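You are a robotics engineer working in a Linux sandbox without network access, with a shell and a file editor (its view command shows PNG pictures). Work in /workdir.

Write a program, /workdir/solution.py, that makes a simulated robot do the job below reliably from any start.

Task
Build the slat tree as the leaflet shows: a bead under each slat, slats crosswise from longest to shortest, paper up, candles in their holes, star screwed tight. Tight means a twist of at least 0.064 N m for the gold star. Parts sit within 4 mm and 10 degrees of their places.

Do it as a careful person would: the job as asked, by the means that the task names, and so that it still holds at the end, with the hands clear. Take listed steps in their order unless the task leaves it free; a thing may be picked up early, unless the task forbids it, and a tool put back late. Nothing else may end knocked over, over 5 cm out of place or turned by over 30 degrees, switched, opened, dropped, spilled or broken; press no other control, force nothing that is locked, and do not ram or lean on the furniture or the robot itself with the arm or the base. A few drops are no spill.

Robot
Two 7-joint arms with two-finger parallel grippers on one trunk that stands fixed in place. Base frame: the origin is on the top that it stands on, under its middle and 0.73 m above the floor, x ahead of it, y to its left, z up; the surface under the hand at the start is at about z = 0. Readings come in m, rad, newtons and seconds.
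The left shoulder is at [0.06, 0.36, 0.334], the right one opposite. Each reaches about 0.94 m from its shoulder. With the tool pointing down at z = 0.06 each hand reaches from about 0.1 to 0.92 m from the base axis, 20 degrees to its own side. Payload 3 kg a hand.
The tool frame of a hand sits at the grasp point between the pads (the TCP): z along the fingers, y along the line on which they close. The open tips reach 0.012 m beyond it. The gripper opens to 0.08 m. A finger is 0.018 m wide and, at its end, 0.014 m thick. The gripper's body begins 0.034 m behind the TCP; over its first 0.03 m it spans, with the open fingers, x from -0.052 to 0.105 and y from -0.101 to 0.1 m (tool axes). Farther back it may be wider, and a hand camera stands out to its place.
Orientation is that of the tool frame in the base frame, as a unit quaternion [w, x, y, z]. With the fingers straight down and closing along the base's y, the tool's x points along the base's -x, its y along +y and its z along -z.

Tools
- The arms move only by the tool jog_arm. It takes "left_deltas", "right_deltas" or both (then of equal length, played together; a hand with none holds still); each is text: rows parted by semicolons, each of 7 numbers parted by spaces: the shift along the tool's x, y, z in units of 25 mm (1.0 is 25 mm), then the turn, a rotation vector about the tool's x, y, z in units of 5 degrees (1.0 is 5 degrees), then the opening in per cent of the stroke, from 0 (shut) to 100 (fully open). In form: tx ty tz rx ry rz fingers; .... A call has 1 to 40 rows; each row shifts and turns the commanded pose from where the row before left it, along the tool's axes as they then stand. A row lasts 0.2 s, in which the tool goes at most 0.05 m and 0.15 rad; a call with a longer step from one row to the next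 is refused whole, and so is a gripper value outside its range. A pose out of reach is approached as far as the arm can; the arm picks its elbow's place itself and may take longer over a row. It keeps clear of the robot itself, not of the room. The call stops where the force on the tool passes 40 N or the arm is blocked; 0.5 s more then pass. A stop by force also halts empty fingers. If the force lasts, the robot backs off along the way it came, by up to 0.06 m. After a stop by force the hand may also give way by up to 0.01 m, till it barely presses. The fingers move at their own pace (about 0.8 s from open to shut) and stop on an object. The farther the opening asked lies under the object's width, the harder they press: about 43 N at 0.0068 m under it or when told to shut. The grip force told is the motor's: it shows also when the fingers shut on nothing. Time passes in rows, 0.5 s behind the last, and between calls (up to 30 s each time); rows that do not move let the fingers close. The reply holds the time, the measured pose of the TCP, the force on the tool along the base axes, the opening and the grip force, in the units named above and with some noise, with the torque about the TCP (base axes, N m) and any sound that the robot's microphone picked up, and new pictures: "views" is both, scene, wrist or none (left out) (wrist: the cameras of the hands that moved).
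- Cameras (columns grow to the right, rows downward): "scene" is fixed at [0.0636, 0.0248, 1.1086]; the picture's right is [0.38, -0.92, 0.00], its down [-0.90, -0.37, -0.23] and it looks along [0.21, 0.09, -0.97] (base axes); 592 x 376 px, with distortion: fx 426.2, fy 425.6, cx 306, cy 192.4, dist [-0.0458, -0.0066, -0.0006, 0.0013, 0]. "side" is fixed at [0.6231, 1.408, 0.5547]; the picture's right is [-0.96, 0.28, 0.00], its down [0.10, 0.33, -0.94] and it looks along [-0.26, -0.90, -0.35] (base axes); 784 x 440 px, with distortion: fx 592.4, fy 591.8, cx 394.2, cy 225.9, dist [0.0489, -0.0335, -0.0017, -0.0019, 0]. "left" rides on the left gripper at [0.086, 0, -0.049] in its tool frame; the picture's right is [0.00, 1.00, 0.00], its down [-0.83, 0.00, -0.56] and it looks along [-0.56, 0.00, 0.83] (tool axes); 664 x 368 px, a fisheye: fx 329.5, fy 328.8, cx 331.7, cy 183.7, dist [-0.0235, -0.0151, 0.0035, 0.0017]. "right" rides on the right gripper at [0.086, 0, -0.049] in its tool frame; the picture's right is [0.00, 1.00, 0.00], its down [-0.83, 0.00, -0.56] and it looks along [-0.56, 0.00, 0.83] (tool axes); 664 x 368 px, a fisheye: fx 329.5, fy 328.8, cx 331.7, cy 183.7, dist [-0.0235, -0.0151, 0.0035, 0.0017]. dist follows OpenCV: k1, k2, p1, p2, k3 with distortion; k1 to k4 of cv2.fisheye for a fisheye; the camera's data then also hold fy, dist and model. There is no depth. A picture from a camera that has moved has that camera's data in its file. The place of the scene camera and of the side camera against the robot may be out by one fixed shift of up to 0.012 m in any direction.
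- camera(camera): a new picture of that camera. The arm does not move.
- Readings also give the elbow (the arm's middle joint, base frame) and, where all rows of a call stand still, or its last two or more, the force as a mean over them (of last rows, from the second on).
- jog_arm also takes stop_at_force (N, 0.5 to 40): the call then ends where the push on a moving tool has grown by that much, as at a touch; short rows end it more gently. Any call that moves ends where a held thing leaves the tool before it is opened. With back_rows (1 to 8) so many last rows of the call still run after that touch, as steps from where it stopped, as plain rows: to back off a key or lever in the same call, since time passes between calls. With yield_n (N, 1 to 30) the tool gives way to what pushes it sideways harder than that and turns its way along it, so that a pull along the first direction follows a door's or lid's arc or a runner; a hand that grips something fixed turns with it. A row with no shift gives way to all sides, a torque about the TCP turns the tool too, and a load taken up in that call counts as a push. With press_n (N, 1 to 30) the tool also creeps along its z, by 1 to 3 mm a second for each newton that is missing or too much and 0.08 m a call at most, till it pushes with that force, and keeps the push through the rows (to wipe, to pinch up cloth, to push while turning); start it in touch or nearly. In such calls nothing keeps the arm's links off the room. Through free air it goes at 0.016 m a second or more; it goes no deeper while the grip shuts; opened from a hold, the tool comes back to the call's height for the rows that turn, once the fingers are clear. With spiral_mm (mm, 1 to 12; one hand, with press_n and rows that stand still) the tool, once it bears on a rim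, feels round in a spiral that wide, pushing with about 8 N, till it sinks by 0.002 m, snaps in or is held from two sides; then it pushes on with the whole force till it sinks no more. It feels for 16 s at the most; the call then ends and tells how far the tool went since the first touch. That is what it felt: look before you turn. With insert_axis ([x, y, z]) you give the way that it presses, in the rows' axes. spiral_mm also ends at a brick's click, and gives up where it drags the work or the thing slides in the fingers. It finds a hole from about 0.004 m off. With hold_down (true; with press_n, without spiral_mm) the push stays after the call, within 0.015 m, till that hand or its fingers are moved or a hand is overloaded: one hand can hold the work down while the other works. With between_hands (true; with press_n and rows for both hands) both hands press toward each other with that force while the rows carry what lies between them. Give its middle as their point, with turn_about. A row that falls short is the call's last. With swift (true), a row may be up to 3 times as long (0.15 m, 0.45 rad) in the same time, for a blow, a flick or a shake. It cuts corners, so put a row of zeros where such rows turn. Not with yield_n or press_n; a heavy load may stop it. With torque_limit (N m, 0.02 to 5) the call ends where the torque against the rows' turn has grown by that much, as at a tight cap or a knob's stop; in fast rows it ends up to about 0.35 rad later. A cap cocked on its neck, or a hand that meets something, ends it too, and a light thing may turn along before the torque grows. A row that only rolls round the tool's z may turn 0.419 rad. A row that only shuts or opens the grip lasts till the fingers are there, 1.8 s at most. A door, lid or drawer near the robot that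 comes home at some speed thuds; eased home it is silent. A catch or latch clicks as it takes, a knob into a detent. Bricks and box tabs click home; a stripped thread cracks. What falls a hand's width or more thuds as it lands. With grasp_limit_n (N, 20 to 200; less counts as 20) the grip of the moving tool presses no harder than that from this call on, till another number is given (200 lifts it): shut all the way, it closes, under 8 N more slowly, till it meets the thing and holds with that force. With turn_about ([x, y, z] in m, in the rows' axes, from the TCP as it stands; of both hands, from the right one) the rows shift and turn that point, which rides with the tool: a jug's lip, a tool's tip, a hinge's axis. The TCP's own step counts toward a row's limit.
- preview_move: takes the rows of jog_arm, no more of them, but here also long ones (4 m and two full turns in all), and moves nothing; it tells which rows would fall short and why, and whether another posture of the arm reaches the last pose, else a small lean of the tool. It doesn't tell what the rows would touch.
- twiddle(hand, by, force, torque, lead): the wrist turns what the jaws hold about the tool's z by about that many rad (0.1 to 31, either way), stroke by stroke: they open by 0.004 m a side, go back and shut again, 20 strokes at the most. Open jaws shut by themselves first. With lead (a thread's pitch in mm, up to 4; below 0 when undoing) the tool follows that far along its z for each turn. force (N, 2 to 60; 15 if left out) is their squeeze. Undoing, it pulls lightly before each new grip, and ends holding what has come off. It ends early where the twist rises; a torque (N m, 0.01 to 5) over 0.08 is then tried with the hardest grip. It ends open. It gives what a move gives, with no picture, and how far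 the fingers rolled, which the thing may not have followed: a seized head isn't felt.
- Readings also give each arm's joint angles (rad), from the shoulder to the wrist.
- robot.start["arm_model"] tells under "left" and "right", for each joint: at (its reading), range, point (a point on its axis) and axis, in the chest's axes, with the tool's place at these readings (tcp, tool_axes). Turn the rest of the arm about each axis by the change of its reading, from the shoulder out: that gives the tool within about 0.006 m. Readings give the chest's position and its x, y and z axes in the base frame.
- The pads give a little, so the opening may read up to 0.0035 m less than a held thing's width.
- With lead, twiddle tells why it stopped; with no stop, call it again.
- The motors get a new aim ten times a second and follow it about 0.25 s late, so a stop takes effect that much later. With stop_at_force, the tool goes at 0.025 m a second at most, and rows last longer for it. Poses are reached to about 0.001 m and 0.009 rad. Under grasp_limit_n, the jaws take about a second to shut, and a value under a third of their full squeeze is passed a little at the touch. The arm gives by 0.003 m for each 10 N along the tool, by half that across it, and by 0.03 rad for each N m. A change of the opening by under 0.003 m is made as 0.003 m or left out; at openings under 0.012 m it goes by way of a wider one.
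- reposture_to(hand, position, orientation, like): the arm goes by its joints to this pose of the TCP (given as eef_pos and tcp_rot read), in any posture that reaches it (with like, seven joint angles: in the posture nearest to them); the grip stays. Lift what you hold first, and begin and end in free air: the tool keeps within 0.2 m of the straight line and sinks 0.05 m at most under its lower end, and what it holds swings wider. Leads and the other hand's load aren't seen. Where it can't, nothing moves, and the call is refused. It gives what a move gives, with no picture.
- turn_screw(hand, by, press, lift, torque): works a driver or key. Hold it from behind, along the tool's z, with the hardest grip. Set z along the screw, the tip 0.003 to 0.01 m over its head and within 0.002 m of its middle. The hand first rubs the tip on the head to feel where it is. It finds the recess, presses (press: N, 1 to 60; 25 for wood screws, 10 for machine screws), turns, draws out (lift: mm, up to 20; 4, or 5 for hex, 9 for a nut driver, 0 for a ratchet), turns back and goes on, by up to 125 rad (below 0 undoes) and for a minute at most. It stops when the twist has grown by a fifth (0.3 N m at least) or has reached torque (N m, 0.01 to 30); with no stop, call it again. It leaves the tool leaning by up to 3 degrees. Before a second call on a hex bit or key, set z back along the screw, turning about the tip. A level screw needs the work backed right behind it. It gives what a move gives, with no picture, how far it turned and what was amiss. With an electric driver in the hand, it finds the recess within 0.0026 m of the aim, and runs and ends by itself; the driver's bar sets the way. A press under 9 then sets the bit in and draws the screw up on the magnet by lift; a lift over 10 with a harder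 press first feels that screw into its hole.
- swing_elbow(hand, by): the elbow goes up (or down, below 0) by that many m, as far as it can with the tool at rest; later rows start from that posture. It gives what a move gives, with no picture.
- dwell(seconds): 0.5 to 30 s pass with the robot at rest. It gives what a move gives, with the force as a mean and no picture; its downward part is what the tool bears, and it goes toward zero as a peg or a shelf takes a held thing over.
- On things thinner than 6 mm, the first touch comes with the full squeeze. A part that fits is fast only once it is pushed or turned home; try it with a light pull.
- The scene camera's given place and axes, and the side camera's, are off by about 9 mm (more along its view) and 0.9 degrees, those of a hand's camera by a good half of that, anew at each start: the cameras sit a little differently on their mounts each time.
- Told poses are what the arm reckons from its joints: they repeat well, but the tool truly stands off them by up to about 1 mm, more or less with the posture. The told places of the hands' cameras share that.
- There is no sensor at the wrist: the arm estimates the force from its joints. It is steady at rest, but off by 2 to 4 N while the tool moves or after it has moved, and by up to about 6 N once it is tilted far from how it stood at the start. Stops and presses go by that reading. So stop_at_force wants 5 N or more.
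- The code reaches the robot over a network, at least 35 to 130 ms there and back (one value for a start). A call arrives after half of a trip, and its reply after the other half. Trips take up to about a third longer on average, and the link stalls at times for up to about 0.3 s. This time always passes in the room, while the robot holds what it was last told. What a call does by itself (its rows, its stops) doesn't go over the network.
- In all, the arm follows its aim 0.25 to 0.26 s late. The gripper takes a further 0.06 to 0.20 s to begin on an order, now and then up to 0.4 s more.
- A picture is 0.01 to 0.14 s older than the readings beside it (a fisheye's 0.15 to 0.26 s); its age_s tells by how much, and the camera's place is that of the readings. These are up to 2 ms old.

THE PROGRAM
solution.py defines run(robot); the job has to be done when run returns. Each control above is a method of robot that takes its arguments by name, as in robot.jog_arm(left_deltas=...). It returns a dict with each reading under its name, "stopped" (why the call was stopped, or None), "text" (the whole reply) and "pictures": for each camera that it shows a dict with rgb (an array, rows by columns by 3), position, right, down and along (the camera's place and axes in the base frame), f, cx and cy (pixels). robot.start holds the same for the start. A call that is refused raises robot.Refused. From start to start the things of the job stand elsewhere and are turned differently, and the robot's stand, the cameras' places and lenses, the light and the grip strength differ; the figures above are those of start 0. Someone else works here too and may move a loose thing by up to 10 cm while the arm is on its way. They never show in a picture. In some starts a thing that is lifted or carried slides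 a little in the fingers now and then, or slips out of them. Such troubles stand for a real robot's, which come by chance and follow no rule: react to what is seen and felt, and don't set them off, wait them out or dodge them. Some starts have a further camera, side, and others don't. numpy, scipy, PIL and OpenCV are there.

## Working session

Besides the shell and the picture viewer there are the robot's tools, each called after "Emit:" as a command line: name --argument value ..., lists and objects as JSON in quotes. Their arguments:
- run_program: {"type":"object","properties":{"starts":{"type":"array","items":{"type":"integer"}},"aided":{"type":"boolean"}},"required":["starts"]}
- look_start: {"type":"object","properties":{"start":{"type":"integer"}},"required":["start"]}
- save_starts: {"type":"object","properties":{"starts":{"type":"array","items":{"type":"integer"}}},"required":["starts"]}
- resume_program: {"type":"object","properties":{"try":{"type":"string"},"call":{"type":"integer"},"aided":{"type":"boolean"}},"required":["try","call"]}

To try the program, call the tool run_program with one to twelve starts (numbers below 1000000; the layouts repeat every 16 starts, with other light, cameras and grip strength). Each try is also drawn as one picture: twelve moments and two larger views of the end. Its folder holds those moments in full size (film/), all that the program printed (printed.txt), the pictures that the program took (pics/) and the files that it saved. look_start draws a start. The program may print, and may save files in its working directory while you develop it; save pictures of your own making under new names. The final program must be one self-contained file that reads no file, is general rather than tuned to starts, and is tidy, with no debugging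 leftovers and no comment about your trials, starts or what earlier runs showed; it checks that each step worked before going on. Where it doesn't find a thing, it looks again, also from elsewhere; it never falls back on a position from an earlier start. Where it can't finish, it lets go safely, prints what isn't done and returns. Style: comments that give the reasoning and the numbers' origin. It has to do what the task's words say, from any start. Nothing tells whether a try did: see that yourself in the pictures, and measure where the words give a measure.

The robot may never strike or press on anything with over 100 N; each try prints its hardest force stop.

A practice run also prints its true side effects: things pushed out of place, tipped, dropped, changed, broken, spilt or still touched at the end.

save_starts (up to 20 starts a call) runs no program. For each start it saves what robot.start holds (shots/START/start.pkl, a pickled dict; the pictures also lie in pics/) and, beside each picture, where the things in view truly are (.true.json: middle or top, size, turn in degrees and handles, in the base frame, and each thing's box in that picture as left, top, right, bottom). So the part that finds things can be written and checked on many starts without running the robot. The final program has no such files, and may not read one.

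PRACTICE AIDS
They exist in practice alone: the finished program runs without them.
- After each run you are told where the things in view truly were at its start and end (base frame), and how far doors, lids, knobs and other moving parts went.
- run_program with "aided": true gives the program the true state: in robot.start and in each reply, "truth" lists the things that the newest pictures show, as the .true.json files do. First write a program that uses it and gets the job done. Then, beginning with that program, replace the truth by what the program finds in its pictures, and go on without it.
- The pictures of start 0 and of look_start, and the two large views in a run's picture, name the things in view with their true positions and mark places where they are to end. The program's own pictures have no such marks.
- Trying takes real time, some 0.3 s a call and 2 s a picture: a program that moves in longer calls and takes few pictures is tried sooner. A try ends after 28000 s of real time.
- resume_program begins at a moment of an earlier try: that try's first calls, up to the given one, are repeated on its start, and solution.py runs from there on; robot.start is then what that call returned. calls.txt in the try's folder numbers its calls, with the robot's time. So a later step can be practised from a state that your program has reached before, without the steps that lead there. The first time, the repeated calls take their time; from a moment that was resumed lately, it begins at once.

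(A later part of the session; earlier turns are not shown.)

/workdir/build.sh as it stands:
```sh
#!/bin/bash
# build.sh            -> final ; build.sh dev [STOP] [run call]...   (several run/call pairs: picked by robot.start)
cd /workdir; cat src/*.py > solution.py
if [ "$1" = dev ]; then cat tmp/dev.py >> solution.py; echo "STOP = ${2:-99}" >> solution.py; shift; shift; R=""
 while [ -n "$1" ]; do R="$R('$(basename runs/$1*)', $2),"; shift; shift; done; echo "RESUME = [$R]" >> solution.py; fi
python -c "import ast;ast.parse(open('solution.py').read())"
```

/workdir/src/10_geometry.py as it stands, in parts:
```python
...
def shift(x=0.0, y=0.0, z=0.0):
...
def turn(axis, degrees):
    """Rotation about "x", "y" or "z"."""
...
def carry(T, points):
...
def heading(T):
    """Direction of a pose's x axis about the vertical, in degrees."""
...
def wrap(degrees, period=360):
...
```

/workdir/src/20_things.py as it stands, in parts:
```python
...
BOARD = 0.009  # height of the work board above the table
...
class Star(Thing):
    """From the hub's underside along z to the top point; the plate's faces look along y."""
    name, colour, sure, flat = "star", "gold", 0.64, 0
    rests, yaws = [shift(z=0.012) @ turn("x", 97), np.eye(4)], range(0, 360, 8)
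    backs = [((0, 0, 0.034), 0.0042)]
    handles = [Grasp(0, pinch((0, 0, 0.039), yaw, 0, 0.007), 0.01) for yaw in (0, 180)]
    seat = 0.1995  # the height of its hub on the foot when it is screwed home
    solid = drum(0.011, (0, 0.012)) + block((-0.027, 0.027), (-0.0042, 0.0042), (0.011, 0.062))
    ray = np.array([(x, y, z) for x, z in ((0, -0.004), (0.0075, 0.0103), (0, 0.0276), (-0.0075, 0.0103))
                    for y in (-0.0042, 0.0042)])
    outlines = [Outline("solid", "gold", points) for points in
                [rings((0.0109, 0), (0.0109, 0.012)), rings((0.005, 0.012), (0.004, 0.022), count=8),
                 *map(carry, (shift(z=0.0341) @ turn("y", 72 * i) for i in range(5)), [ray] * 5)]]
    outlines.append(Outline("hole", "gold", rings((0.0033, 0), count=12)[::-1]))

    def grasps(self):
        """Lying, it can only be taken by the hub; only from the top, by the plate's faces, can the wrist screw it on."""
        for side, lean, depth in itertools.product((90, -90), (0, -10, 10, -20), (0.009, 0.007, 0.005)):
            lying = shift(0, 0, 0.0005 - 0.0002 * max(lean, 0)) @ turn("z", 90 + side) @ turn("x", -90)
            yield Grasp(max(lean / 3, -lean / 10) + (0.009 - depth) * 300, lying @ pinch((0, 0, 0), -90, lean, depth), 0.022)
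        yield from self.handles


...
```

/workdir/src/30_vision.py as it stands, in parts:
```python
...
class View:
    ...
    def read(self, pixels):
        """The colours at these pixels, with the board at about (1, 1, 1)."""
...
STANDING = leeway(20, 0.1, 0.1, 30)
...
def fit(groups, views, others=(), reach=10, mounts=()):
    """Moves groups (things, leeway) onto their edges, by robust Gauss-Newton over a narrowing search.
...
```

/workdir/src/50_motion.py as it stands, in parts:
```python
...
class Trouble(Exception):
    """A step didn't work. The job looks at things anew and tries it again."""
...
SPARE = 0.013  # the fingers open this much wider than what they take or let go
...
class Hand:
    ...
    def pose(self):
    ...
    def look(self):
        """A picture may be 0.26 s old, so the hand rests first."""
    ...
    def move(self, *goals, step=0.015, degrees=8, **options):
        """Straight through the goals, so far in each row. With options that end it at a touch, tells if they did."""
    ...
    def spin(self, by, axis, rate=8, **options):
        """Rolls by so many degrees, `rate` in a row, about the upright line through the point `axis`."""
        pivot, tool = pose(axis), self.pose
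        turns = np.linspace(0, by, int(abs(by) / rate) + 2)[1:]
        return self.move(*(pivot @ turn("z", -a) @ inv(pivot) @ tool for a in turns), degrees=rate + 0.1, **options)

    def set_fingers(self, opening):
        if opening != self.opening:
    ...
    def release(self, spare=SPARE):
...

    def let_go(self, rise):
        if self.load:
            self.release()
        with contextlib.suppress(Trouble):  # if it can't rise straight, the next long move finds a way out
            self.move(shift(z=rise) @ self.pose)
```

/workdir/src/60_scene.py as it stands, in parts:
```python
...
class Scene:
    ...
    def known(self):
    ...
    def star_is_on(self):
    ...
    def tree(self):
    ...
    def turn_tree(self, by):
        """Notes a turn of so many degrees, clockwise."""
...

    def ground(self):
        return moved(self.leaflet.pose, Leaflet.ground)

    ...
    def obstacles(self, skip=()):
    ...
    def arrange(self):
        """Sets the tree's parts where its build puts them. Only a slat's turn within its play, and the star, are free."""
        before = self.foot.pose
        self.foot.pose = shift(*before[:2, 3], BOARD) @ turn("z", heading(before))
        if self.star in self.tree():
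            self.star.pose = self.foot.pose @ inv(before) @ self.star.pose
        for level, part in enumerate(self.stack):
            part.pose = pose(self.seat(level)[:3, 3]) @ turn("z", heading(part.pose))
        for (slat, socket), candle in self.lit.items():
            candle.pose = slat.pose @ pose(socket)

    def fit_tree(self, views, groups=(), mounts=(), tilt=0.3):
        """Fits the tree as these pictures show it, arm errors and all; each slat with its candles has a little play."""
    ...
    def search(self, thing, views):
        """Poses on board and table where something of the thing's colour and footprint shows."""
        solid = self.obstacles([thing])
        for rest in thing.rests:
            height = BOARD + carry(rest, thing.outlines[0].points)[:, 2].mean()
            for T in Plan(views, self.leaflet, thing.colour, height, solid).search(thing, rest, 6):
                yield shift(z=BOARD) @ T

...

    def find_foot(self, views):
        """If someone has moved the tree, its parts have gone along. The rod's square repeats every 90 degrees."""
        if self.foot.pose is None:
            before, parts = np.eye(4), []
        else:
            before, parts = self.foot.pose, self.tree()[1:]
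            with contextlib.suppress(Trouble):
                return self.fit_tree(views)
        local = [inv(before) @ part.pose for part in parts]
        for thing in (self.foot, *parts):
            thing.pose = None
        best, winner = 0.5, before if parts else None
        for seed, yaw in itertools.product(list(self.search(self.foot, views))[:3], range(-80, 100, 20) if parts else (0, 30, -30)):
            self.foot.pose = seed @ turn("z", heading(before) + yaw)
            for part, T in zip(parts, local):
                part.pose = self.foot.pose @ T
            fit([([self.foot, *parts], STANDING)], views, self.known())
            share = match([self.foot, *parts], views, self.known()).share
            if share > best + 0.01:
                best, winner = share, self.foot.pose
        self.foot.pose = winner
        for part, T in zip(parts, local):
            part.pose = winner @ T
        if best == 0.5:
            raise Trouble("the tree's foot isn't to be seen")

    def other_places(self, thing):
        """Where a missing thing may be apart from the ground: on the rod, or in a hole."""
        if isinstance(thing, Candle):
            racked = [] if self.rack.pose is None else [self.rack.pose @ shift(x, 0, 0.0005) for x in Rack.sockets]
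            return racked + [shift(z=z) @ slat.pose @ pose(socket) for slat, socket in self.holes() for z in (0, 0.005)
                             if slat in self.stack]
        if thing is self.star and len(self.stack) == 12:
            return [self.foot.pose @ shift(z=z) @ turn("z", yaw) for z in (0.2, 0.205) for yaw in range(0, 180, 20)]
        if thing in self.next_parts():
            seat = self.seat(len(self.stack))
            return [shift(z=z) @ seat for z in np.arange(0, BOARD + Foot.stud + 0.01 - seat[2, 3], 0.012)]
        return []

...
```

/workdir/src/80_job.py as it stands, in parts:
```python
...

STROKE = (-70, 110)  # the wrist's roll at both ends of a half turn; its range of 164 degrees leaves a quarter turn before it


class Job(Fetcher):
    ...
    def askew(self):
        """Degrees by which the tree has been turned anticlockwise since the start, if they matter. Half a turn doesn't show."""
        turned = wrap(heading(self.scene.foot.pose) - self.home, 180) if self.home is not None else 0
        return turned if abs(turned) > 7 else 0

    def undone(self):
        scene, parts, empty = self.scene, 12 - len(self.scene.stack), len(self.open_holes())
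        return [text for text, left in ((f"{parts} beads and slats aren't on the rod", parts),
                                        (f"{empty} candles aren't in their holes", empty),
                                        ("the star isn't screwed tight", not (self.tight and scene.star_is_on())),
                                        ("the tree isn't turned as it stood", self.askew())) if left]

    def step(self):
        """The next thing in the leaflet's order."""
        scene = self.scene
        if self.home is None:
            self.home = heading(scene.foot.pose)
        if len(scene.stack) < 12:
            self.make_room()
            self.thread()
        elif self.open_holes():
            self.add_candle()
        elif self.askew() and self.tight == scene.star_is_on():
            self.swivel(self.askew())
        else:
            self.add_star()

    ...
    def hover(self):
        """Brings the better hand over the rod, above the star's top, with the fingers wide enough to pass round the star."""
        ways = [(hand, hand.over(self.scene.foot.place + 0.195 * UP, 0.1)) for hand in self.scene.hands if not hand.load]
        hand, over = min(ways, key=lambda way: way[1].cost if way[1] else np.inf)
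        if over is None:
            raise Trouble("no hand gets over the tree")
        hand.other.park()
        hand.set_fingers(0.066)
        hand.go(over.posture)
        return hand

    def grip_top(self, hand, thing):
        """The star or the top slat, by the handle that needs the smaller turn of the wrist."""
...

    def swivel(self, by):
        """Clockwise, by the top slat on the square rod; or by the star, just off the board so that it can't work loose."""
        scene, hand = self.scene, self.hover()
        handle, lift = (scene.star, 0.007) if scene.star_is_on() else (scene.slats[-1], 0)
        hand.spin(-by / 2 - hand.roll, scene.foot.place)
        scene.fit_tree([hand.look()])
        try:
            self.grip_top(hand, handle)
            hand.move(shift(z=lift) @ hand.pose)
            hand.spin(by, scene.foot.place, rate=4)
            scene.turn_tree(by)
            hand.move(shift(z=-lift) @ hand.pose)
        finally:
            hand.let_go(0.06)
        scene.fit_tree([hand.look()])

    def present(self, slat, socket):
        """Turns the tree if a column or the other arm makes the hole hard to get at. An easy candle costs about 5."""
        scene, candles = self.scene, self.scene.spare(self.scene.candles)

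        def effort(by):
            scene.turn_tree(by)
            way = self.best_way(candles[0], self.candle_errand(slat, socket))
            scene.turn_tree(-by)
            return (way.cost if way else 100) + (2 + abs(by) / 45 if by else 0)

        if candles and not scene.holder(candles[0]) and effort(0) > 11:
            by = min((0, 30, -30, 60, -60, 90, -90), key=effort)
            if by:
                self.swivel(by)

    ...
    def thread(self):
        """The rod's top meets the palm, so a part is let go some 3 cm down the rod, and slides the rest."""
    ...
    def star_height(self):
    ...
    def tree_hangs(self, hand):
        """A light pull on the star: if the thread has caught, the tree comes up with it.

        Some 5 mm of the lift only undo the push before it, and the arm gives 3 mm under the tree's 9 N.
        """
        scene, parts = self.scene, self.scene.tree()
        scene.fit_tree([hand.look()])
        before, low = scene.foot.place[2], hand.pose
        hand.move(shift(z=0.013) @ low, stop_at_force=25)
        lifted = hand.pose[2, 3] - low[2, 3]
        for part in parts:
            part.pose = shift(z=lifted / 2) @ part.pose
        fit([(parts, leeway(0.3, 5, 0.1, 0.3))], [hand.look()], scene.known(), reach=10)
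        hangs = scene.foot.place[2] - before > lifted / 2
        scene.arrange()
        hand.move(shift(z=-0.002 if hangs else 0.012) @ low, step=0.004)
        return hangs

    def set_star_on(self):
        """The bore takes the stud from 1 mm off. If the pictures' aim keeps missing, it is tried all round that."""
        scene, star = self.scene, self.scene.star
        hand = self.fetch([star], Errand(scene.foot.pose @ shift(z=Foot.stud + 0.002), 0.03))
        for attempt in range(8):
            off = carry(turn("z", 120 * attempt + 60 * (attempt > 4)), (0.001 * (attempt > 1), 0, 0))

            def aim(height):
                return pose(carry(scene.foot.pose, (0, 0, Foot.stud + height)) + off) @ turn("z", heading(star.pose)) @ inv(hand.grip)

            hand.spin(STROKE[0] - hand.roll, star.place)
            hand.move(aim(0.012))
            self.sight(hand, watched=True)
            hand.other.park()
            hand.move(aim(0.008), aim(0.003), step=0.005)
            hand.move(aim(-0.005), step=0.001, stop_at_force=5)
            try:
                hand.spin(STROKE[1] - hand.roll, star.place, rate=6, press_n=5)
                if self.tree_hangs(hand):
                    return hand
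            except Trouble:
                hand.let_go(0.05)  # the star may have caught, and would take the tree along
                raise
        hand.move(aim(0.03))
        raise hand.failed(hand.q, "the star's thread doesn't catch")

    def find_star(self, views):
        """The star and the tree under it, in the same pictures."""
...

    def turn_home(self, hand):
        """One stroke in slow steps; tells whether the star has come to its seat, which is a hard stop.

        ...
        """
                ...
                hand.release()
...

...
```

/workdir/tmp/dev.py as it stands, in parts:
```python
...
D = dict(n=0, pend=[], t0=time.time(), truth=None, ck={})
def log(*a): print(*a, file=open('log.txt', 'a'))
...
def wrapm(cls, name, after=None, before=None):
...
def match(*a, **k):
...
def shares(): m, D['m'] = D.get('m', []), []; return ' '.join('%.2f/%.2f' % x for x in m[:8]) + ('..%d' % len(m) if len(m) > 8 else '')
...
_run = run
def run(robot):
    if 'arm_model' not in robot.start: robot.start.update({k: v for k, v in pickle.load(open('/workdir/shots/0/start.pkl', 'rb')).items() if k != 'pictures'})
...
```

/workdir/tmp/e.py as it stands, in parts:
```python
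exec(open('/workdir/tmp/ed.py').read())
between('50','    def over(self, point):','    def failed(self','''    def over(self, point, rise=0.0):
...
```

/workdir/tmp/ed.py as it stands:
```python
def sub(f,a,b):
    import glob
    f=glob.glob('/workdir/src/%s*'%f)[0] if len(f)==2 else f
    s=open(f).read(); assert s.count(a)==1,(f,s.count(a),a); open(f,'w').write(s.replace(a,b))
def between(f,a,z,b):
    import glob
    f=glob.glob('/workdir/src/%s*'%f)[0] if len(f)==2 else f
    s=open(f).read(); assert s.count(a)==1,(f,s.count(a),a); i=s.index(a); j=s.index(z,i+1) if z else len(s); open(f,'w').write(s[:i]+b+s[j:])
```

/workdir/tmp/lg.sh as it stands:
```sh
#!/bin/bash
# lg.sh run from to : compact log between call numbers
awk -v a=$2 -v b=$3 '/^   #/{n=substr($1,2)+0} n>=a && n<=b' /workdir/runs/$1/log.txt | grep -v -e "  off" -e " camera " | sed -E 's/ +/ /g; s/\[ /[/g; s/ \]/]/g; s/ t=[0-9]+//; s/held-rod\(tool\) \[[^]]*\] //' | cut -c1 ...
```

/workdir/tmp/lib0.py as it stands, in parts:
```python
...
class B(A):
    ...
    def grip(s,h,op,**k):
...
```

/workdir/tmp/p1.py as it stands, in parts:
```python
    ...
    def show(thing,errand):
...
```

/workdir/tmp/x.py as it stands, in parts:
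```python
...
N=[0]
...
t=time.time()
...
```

```bash
cd /workdir && cat > tmp/e1.py <<'E'
exec(open('/workdir/tmp/ed.py').read())
sub('50','''        with contextlib.suppress(Trouble):  # if it can't rise straight, the next long move finds a way out
            self.move(shift(z=rise) @ self.pose)''','''        self.move(shift(z=rise) @ self.pose, stop_at_force=20)  # if it falls short, the next long move finds a way out''')
sub('50','''    def let_go(self, rise):
        if self.load:
            self.release()
''','''    def let_go(self, rise, spare=SPARE):
        if self.load:
            self.release(spare)
''')
sub('60','''    def ground(self):''','''    def tree_heading(self):
        """Once all slats are on, they show it better than the rod, which they hide."""
        yaw = heading(self.foot.pose)
        return yaw + np.mean([wrap(heading(slat.pose) - yaw, 90) for slat in self.slats]) if len(self.stack) == 12 else yaw

    def ground(self):''')
sub('60','''shift(*before[:2, 3], BOARD) @ turn("z", heading(before))
        if self.star in self.tree():
            self.star.pose = self.foot.pose @ inv(before) @ self.star.pose
''','''shift(*before[:2, 3], BOARD) @ turn("z", self.tree_heading())
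        if self.star in self.tree():
            self.star.pose = self.foot.pose @ pose((inv(before) @ self.star.pose)[:3, 3]) @ turn("z", heading(self.star.pose) - heading(self.foot.pose))
''')
between('60','    def find_foot(self, views):','    def other_places(self, thing):','''    def place_tree(self, seeds, views):
        """Moves the foot, with all that is on it, to whichever of the seeds fits best."""
        before, parts = self.foot.pose, self.tree()[1:] if self.foot.pose is not None else []
        local = [inv(before) @ part.pose for part in parts]

        def stand(place):
            self.foot.pose = place
            for part, T in zip(parts, local):
                part.pose = place @ T

        best, winner = 0.5, before
        for seed in seeds:
            stand(seed)
            fit([([self.foot, *parts], STANDING)], views, self.known())
            share = match([self.foot, *parts], views, self.known()).share
            if share > best + 0.01:
                best, winner = share, self.foot.pose
        stand(winner)
        if winner is before:
            raise Trouble("the tree's foot isn't to be seen")

    def find_foot(self, views):
        """If someone has moved the tree, its parts have gone along. The rod's square repeats every 90 degrees."""
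        yaws = (0, 30, -30)
        if self.foot.pose is not None:
            with contextlib.suppress(Trouble):
                return self.fit_tree(views)
            yaws = heading(self.foot.pose) + np.array(sorted(range(-80, 100, 20), key=abs) if self.stack[1:] else yaws)
        places = list(self.search(self.foot, views))[:3]
        self.place_tree([place @ turn("z", yaw) for place in places for yaw in yaws], views)

''')
sub('60','''        solid = self.obstacles([thing])
        for rest in thing.rests:''','''        solid = self.obstacles(self.tree() if thing is self.foot and thing.pose is not None else [thing])
        for rest in thing.rests:''')
sub('80','''        """Degrees by which the tree has been turned anticlockwise since the start, if they matter. Half a turn doesn't show."""
        turned = wrap(heading(self.scene.foot.pose) - self.home, 180) if self.home is not None else 0
        return turned if abs(turned) > 7 else 0
''','''        """Degrees by which the tree has been turned anticlockwise since the start. Half a turn doesn't show."""
        return wrap(self.scene.tree_heading() - self.home, 180)
''')
sub('80','''not (self.tight and scene.star_is_on())),
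                                        ("the tree isn't turned as it stood", self.askew())) if left]''','''not (self.tight and scene.star_is_on()))) if left]''')
sub('80','''        elif self.askew() and self.tight == scene.star_is_on():''','''        elif abs(self.askew()) > 20 and not scene.star_is_on():''')
between('80','    def swivel(self, by):','    def present(self','''    def swivel(self, by):
        """Clockwise, by the top slat on the square rod."""
        scene, hand = self.scene, self.hover()
        hand.spin(-by / 2 - hand.roll, scene.foot.place)
        scene.fit_tree([hand.look()])
        try:
            self.grip_top(hand, scene.slats[-1])
            hand.spin(by, scene.foot.place, rate=4)
            scene.turn_tree(by)
        finally:
            hand.let_go(0.06)
        scene.place_tree([scene.foot.pose @ turn("z", play) for play in (0, 6, -6)], [hand.look()])

''')
sub('80','hand.set_fingers(0.066)','hand.set_fingers(0.074)')
sub('80','''                hand.spin(STROKE[1] - hand.roll, star.place, rate=6, press_n=5)''','''                between_pads = carry(hand.pose, hand.grip[:3, 3] * [1, 0, 1])  # surer than the pictures
                hand.spin(STROKE[1] - hand.roll, between_pads, rate=6, press_n=5)''')
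sub('80','''        """A light pull on the star: if the thread has caught, the tree comes up with it.

        Some 5 mm of the lift only undo the push before it, and the arm gives 3 mm under the tree's 9 N.
        """''','''        """A light pull on the star: if the thread has caught, the tree comes up with it."""''')
sub('80','hand.move(shift(z=0.013) @ low, stop_at_force=25)','hand.move(shift(z=LIFT) @ low, stop_at_force=25)')
sub('80','''leaves a quarter turn before it
''','''leaves a quarter turn before it
LIFT = 0.013  # gets the tree 5 mm off the board: some 5 mm only undo a push, and the arm gives 3 mm under the tree's 9 N
''')
between('80','    def turn_home(self, hand):','def run(robot):','''    def tighten(self, hand, by):
        """A short turn; tells whether the tree came along, as it does once the star is on its seat, a hard stop.

        Pressed with 8 N, the loose foot slips on the board at 0.25 to 0.5 N m: four times what "tight" asks
        for or more, and no harm to the thread. The wrist's own torque reading wanders by 0.1 N m.
        """
        scene, before = self.scene, self.askew()
        hand.spin(by, scene.star.place, rate=4, press_n=8)
        scene.place_tree([scene.foot.pose @ turn("z", -along) for along in np.arange(0, by + 1, 7.5)], [hand.look()])
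        return wrap(before - self.askew(), 180) > 8

    def turn_home(self, hand):
        """One stroke in short turns; tells whether the star is tight.

        The tree is then turned back just off the board, and 15 degrees too far: so the last turn tightens, too.
        """
        scene = self.scene
        while hand.roll < STROKE[1] - 10:
            if self.tighten(hand, 30):
                low, back = hand.pose, max(self.askew(), -50) - 15
                hand.move(shift(z=LIFT) @ low, stop_at_force=25)
                hand.spin(back, scene.star.place, rate=4)
                scene.turn_tree(back)
                hand.move(shift(z=low[2, 3] - 0.002 - hand.pose[2, 3]) @ hand.pose, step=0.004)
                scene.place_tree([scene.foot.pose], [hand.look()])
                if self.tighten(hand, 15):
                    return True
        return False

    def add_star(self):
        """Half turns, since the plate is the same after one; the pitch is 1 mm, and the last 2 mm go slowly."""
        scene, star = self.scene, self.scene.star
        self.tight = False
        hand = self.hover() if scene.star_is_on() else self.set_star_on()
        try:
            for _ in range(24):
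                hand.let_go(0.005, spare=0.064)  # wide enough to pass round the star's points
                views = [hand.look()]
                hand.spin(STROKE[0] - hand.roll, scene.foot.place)
                self.find_star([*views, hand.look()])
                if self.tight:
                    return
                self.grip_top(hand, star)
                if self.star_height() > Star.seat + 0.002:
                    hand.spin(STROKE[1] - hand.roll, star.place, press_n=6)
                else:
                    self.tight = self.turn_home(hand)
            raise Trouble("the star doesn't come to its seat")
        finally:
            hand.let_go(0.05)


''')
E
python tmp/e1.py && cat >> tmp/dev.py <<'E'
wrapm(Scene, 'place_tree', lambda s, r, dt, *a: log('     placed', shares(), s.foot.place * 1000, 'h%.1f' % s.tree_heading(), 'true', ['%.0f' % wrap(t['yaw'], 90) for t in D['truth'] or [] if 'slat' in t['name']][:2]), lambda *a: shares())
E
./build.sh dev 99 039_start16 660 && tail -3 runs/039_start16/calls.txt
```

```text
713 1338.5 s dwell
714 1338.6 s camera
715 1342.9 s reposture_to
```

Emit:
resume_program --try "039_start16" --call 660 --aided true

```text
start 16: the program ran to its end; ended at 1348 s after 60 calls; force stops 0; side effects: none; picture: runs/040_start16/film.png
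truly, at the start (base frame, m): red spacer bead middle [0.317, 0.059, 0.017], turned -56.0 degrees; longest tree slat middle [0.374, 0.5, 0.015], turned -90.0 degrees; red spacer bead middle [0.173, 0.044, 0.012], turned 54.0 degrees; extra long tree slat middle [0.173, 0.491, 0.013], turned 82.0 degrees; red spacer bead middle [0.389, 0.136, 0.017], turned 84.0 degrees; long tree slat middle [0.439, 0.49, 0.015], turned -90.0 degrees; red spacer bead middle [0.175, 0.149, 0.013], turned -88.0 degrees; medium tree slat middle [0.322, 0.551, 0.015], turned -97.0 degrees; red spacer bead middle [0.25, -0.069, 0.017], turned -70.0 degrees; short tree slat middle [0.265, -0.199, 0.015], turned 127.0 degrees; red spacer bead middle [0.48, 0.111, 0.017], turned -25.0 degrees; shortest tree slat middle [0.53, 0.531, 0.015], turned 132.0 degrees; wooden peg candle middle [0.404, 0.07, 0.034], turned -90.0 degrees; wooden peg candle middle [0.404, 0.028, 0.034], turned -90.0 degrees; wooden peg candle middle [0.404, -0.014, 0.034], turned -90.0 degrees; wooden peg candle middle [0.404, -0.056, 0.034], turned -90.0 degrees
truly, at the end (base frame, m): red spacer bead middle [0.354, 0.237, 0.106], turned -79.0 degrees; longest tree slat middle [0.354, 0.237, 0.066], turned -90.0 degrees; red spacer bead middle [0.354, 0.236, 0.16], turned 57.0 degrees; extra long tree slat middle [0.354, 0.237, 0.093], turned 0.0 degrees; long tree slat middle [0.354, 0.237, 0.119], turned -90.0 degrees; red spacer bead middle [0.354, 0.237, 0.133], turned -135.0 degrees; medium tree slat middle [0.354, 0.237, 0.146], turned 180.0 degrees; red spacer bead middle [0.354, 0.237, 0.187], turned -21.0 degrees; short tree slat middle [0.354, 0.237, 0.173], turned -89.0 degrees; red spacer bead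 middle [0.354, 0.237, 0.079], turned -23.0 degrees; shortest tree slat middle [0.354, 0.237, 0.2], turned 180.0 degrees; wooden peg candle middle [0.355, 0.134, 0.087], turned -54.0 degrees; wooden peg candle middle [0.353, 0.338, 0.086], turned 61.0 degrees; wooden peg candle middle [0.266, 0.236, 0.117], turned 42.0 degrees; wooden peg candle middle [0.441, 0.237, 0.113], turned 137.0 degrees; wooden peg candle middle [0.354, 0.165, 0.141], turned 130.0 degrees
The tree is built.
```

```bash
cd /workdir && tmp/lg.sh 040_start16 660 690 150 | sed -E 's/ gap / g/; s/jog_ //' | head -70
```

```text
 #661 r [327.6 21. 343.6] F [0.9 -0.9 0.7] Tz -0.06 g74.0 
 #662 repo r [356. 236.4 304.7] F [-0.3 -0.7 -0.6] Tz -0.05 g74.0 
 #663 r [355.8 236. 309.5] F [0.1 0.1 -0.6] Tz -0.03 g74.0 stop_=20 
 #666 r [356.3 235.7 309.4] F [-0.3 -1.2 0.8] Tz 0.05 g74.0 
 tree 2 0.86/0.22 [357. 235.9 8.9] h-7.8 tilt 0.03 star [0.1 -0. 201.2] h-176
 #669 r [356.7 236.1 254.2] F [0.1 0. 2.] Tz 0.06 g74.0 
 #670 r [356.7 235.8 254.] F [-0.3 -1.6 2.1] Tz 0.08 g9.0 
 #671 r [357. 236.3 253.8] F [1. -0.5 7.] Tz 0.13 g9.0 press=8 
 placed 0.19/0.24 0.22/0.23 0.86/0.21 0.86/0.21 0.36/0.22 [357.1 237.5 8.9] h-27.4 true ['-27', '-27']
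 #674 r [356.2 235.5 259.4] F [0.5 0.4 -9.1] Tz -0.10 g9.0 stop_=25 
 #675 r [356.5 236. 262.3] F [0.1 -1. -9.1] Tz -0.08 g9.0 
 #676 r [356.3 236. 254.1] F [-0.8 0.5 -2.5] Tz 0.07 g9.0 
 placed 0.84/0.22 [356. 236.9 9.] h14.9 true ['15', '15']
 #679 r [355.8 236.2 254.] F [-2.3 -1.4 -0.6] Tz 0.04 g9.0 press=8 
 placed 0.23/0.23 0.82/0.22 0.82/0.22 [355.8 237.3 9.] h0.2 true ['0', '0']
 #682 r [356.5 235.9 254.3] F [-0.5 0.1 0.] Tz 0.00 g74.5 
 #683 r [356.5 235.6 257.3] F [-1.1 0.2 -0.4] Tz -0.03 g74.5 stop_=20 
 #686 r [356.5 235.5 257.2] F [-0.6 -0.3 -0.4] Tz -0.03 g74.5 
 tree 2 0.92/0.24 [355.1 237. 9.2] h0.2 tilt 0.08 star [0.5 -0.3 201.5] h-178
 #689 r [357.2 236. 307.1] F [-2.2 -0.9 0.2] Tz -0.09 g74.5 stop_=20 
 #690 repo r [357.9 235.6 327.8] F [-0.8 -0.3 -1.7] Tz 0.00 g74.5 
```

View /workdir/runs/040_start16/film.png

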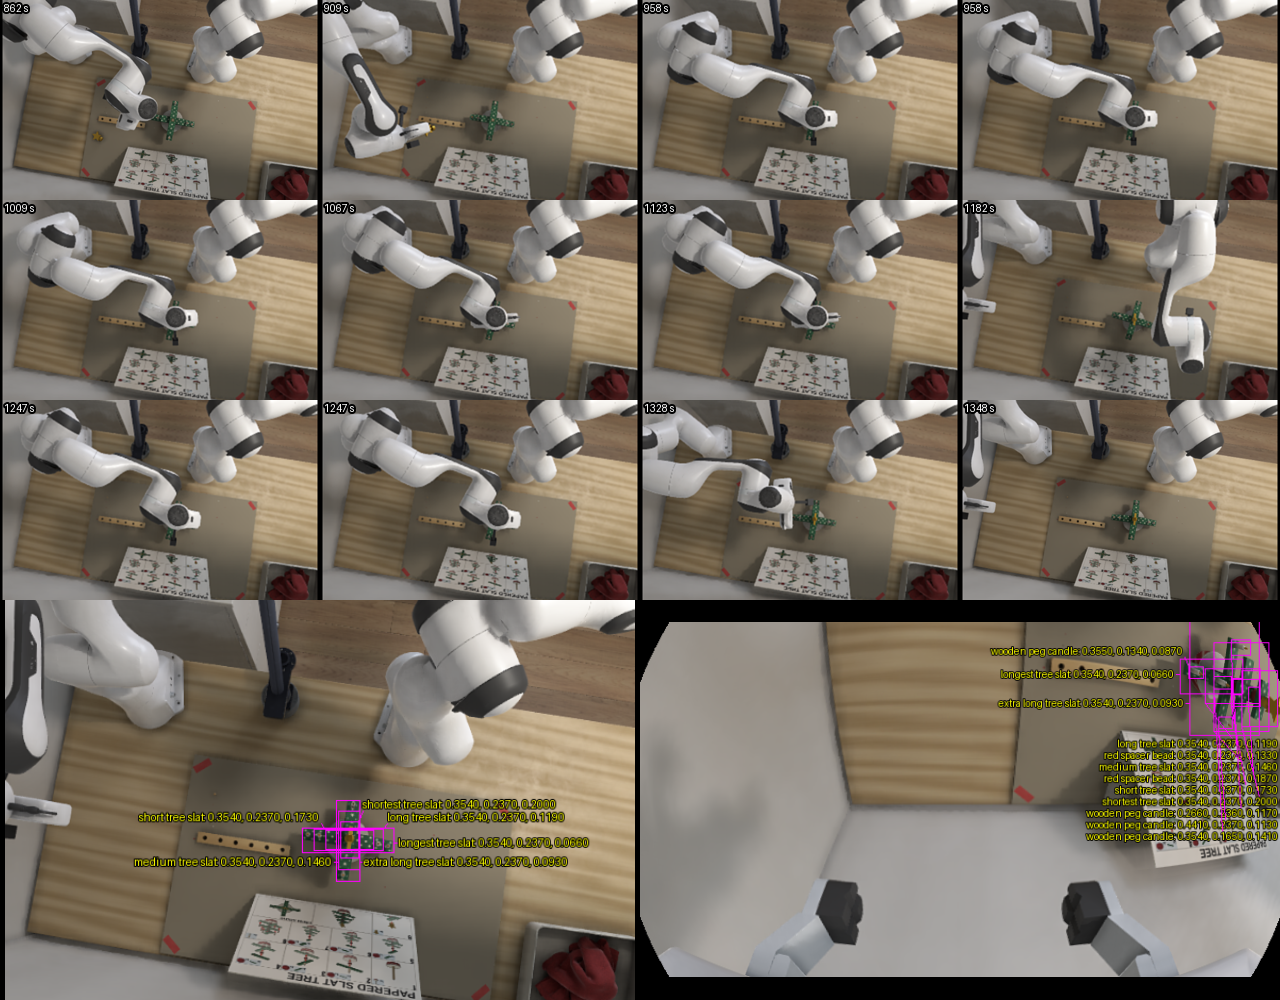

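```bash
cd /workdir && cat > tmp/e1.py <<'E'
exec(open('/workdir/tmp/ed.py').read())
sub('50','''        turns = np.linspace(0, by, int(abs(by) / rate) + 2)[1:]
''','''        turns = np.linspace(0, by, int(abs(by) / rate) + 2)[1:]
        if "press_n" in options:  # a push takes about a second to build up
            turns = np.r_[np.zeros(4), turns]
''')
sub('20','''    seat = 0.1995  # the height of its hub on the foot when it is screwed home
''','')
sub('80','Star.seat + 0.002','Foot.shoulder + 0.002')
sub('80','rate=4, press_n=8)','rate=4, press_n=10)')
sub('80','Pressed with 8 N,','Pressed with 10 N,')
sub('80','the pitch is 1 mm, and the last 2 mm go slowly','the pitch is 1 mm, and the last 2 mm to the rod\'s shoulder go slowly')
E
python tmp/e1.py && ./build.sh dev 99
```

```text
(no output)
```

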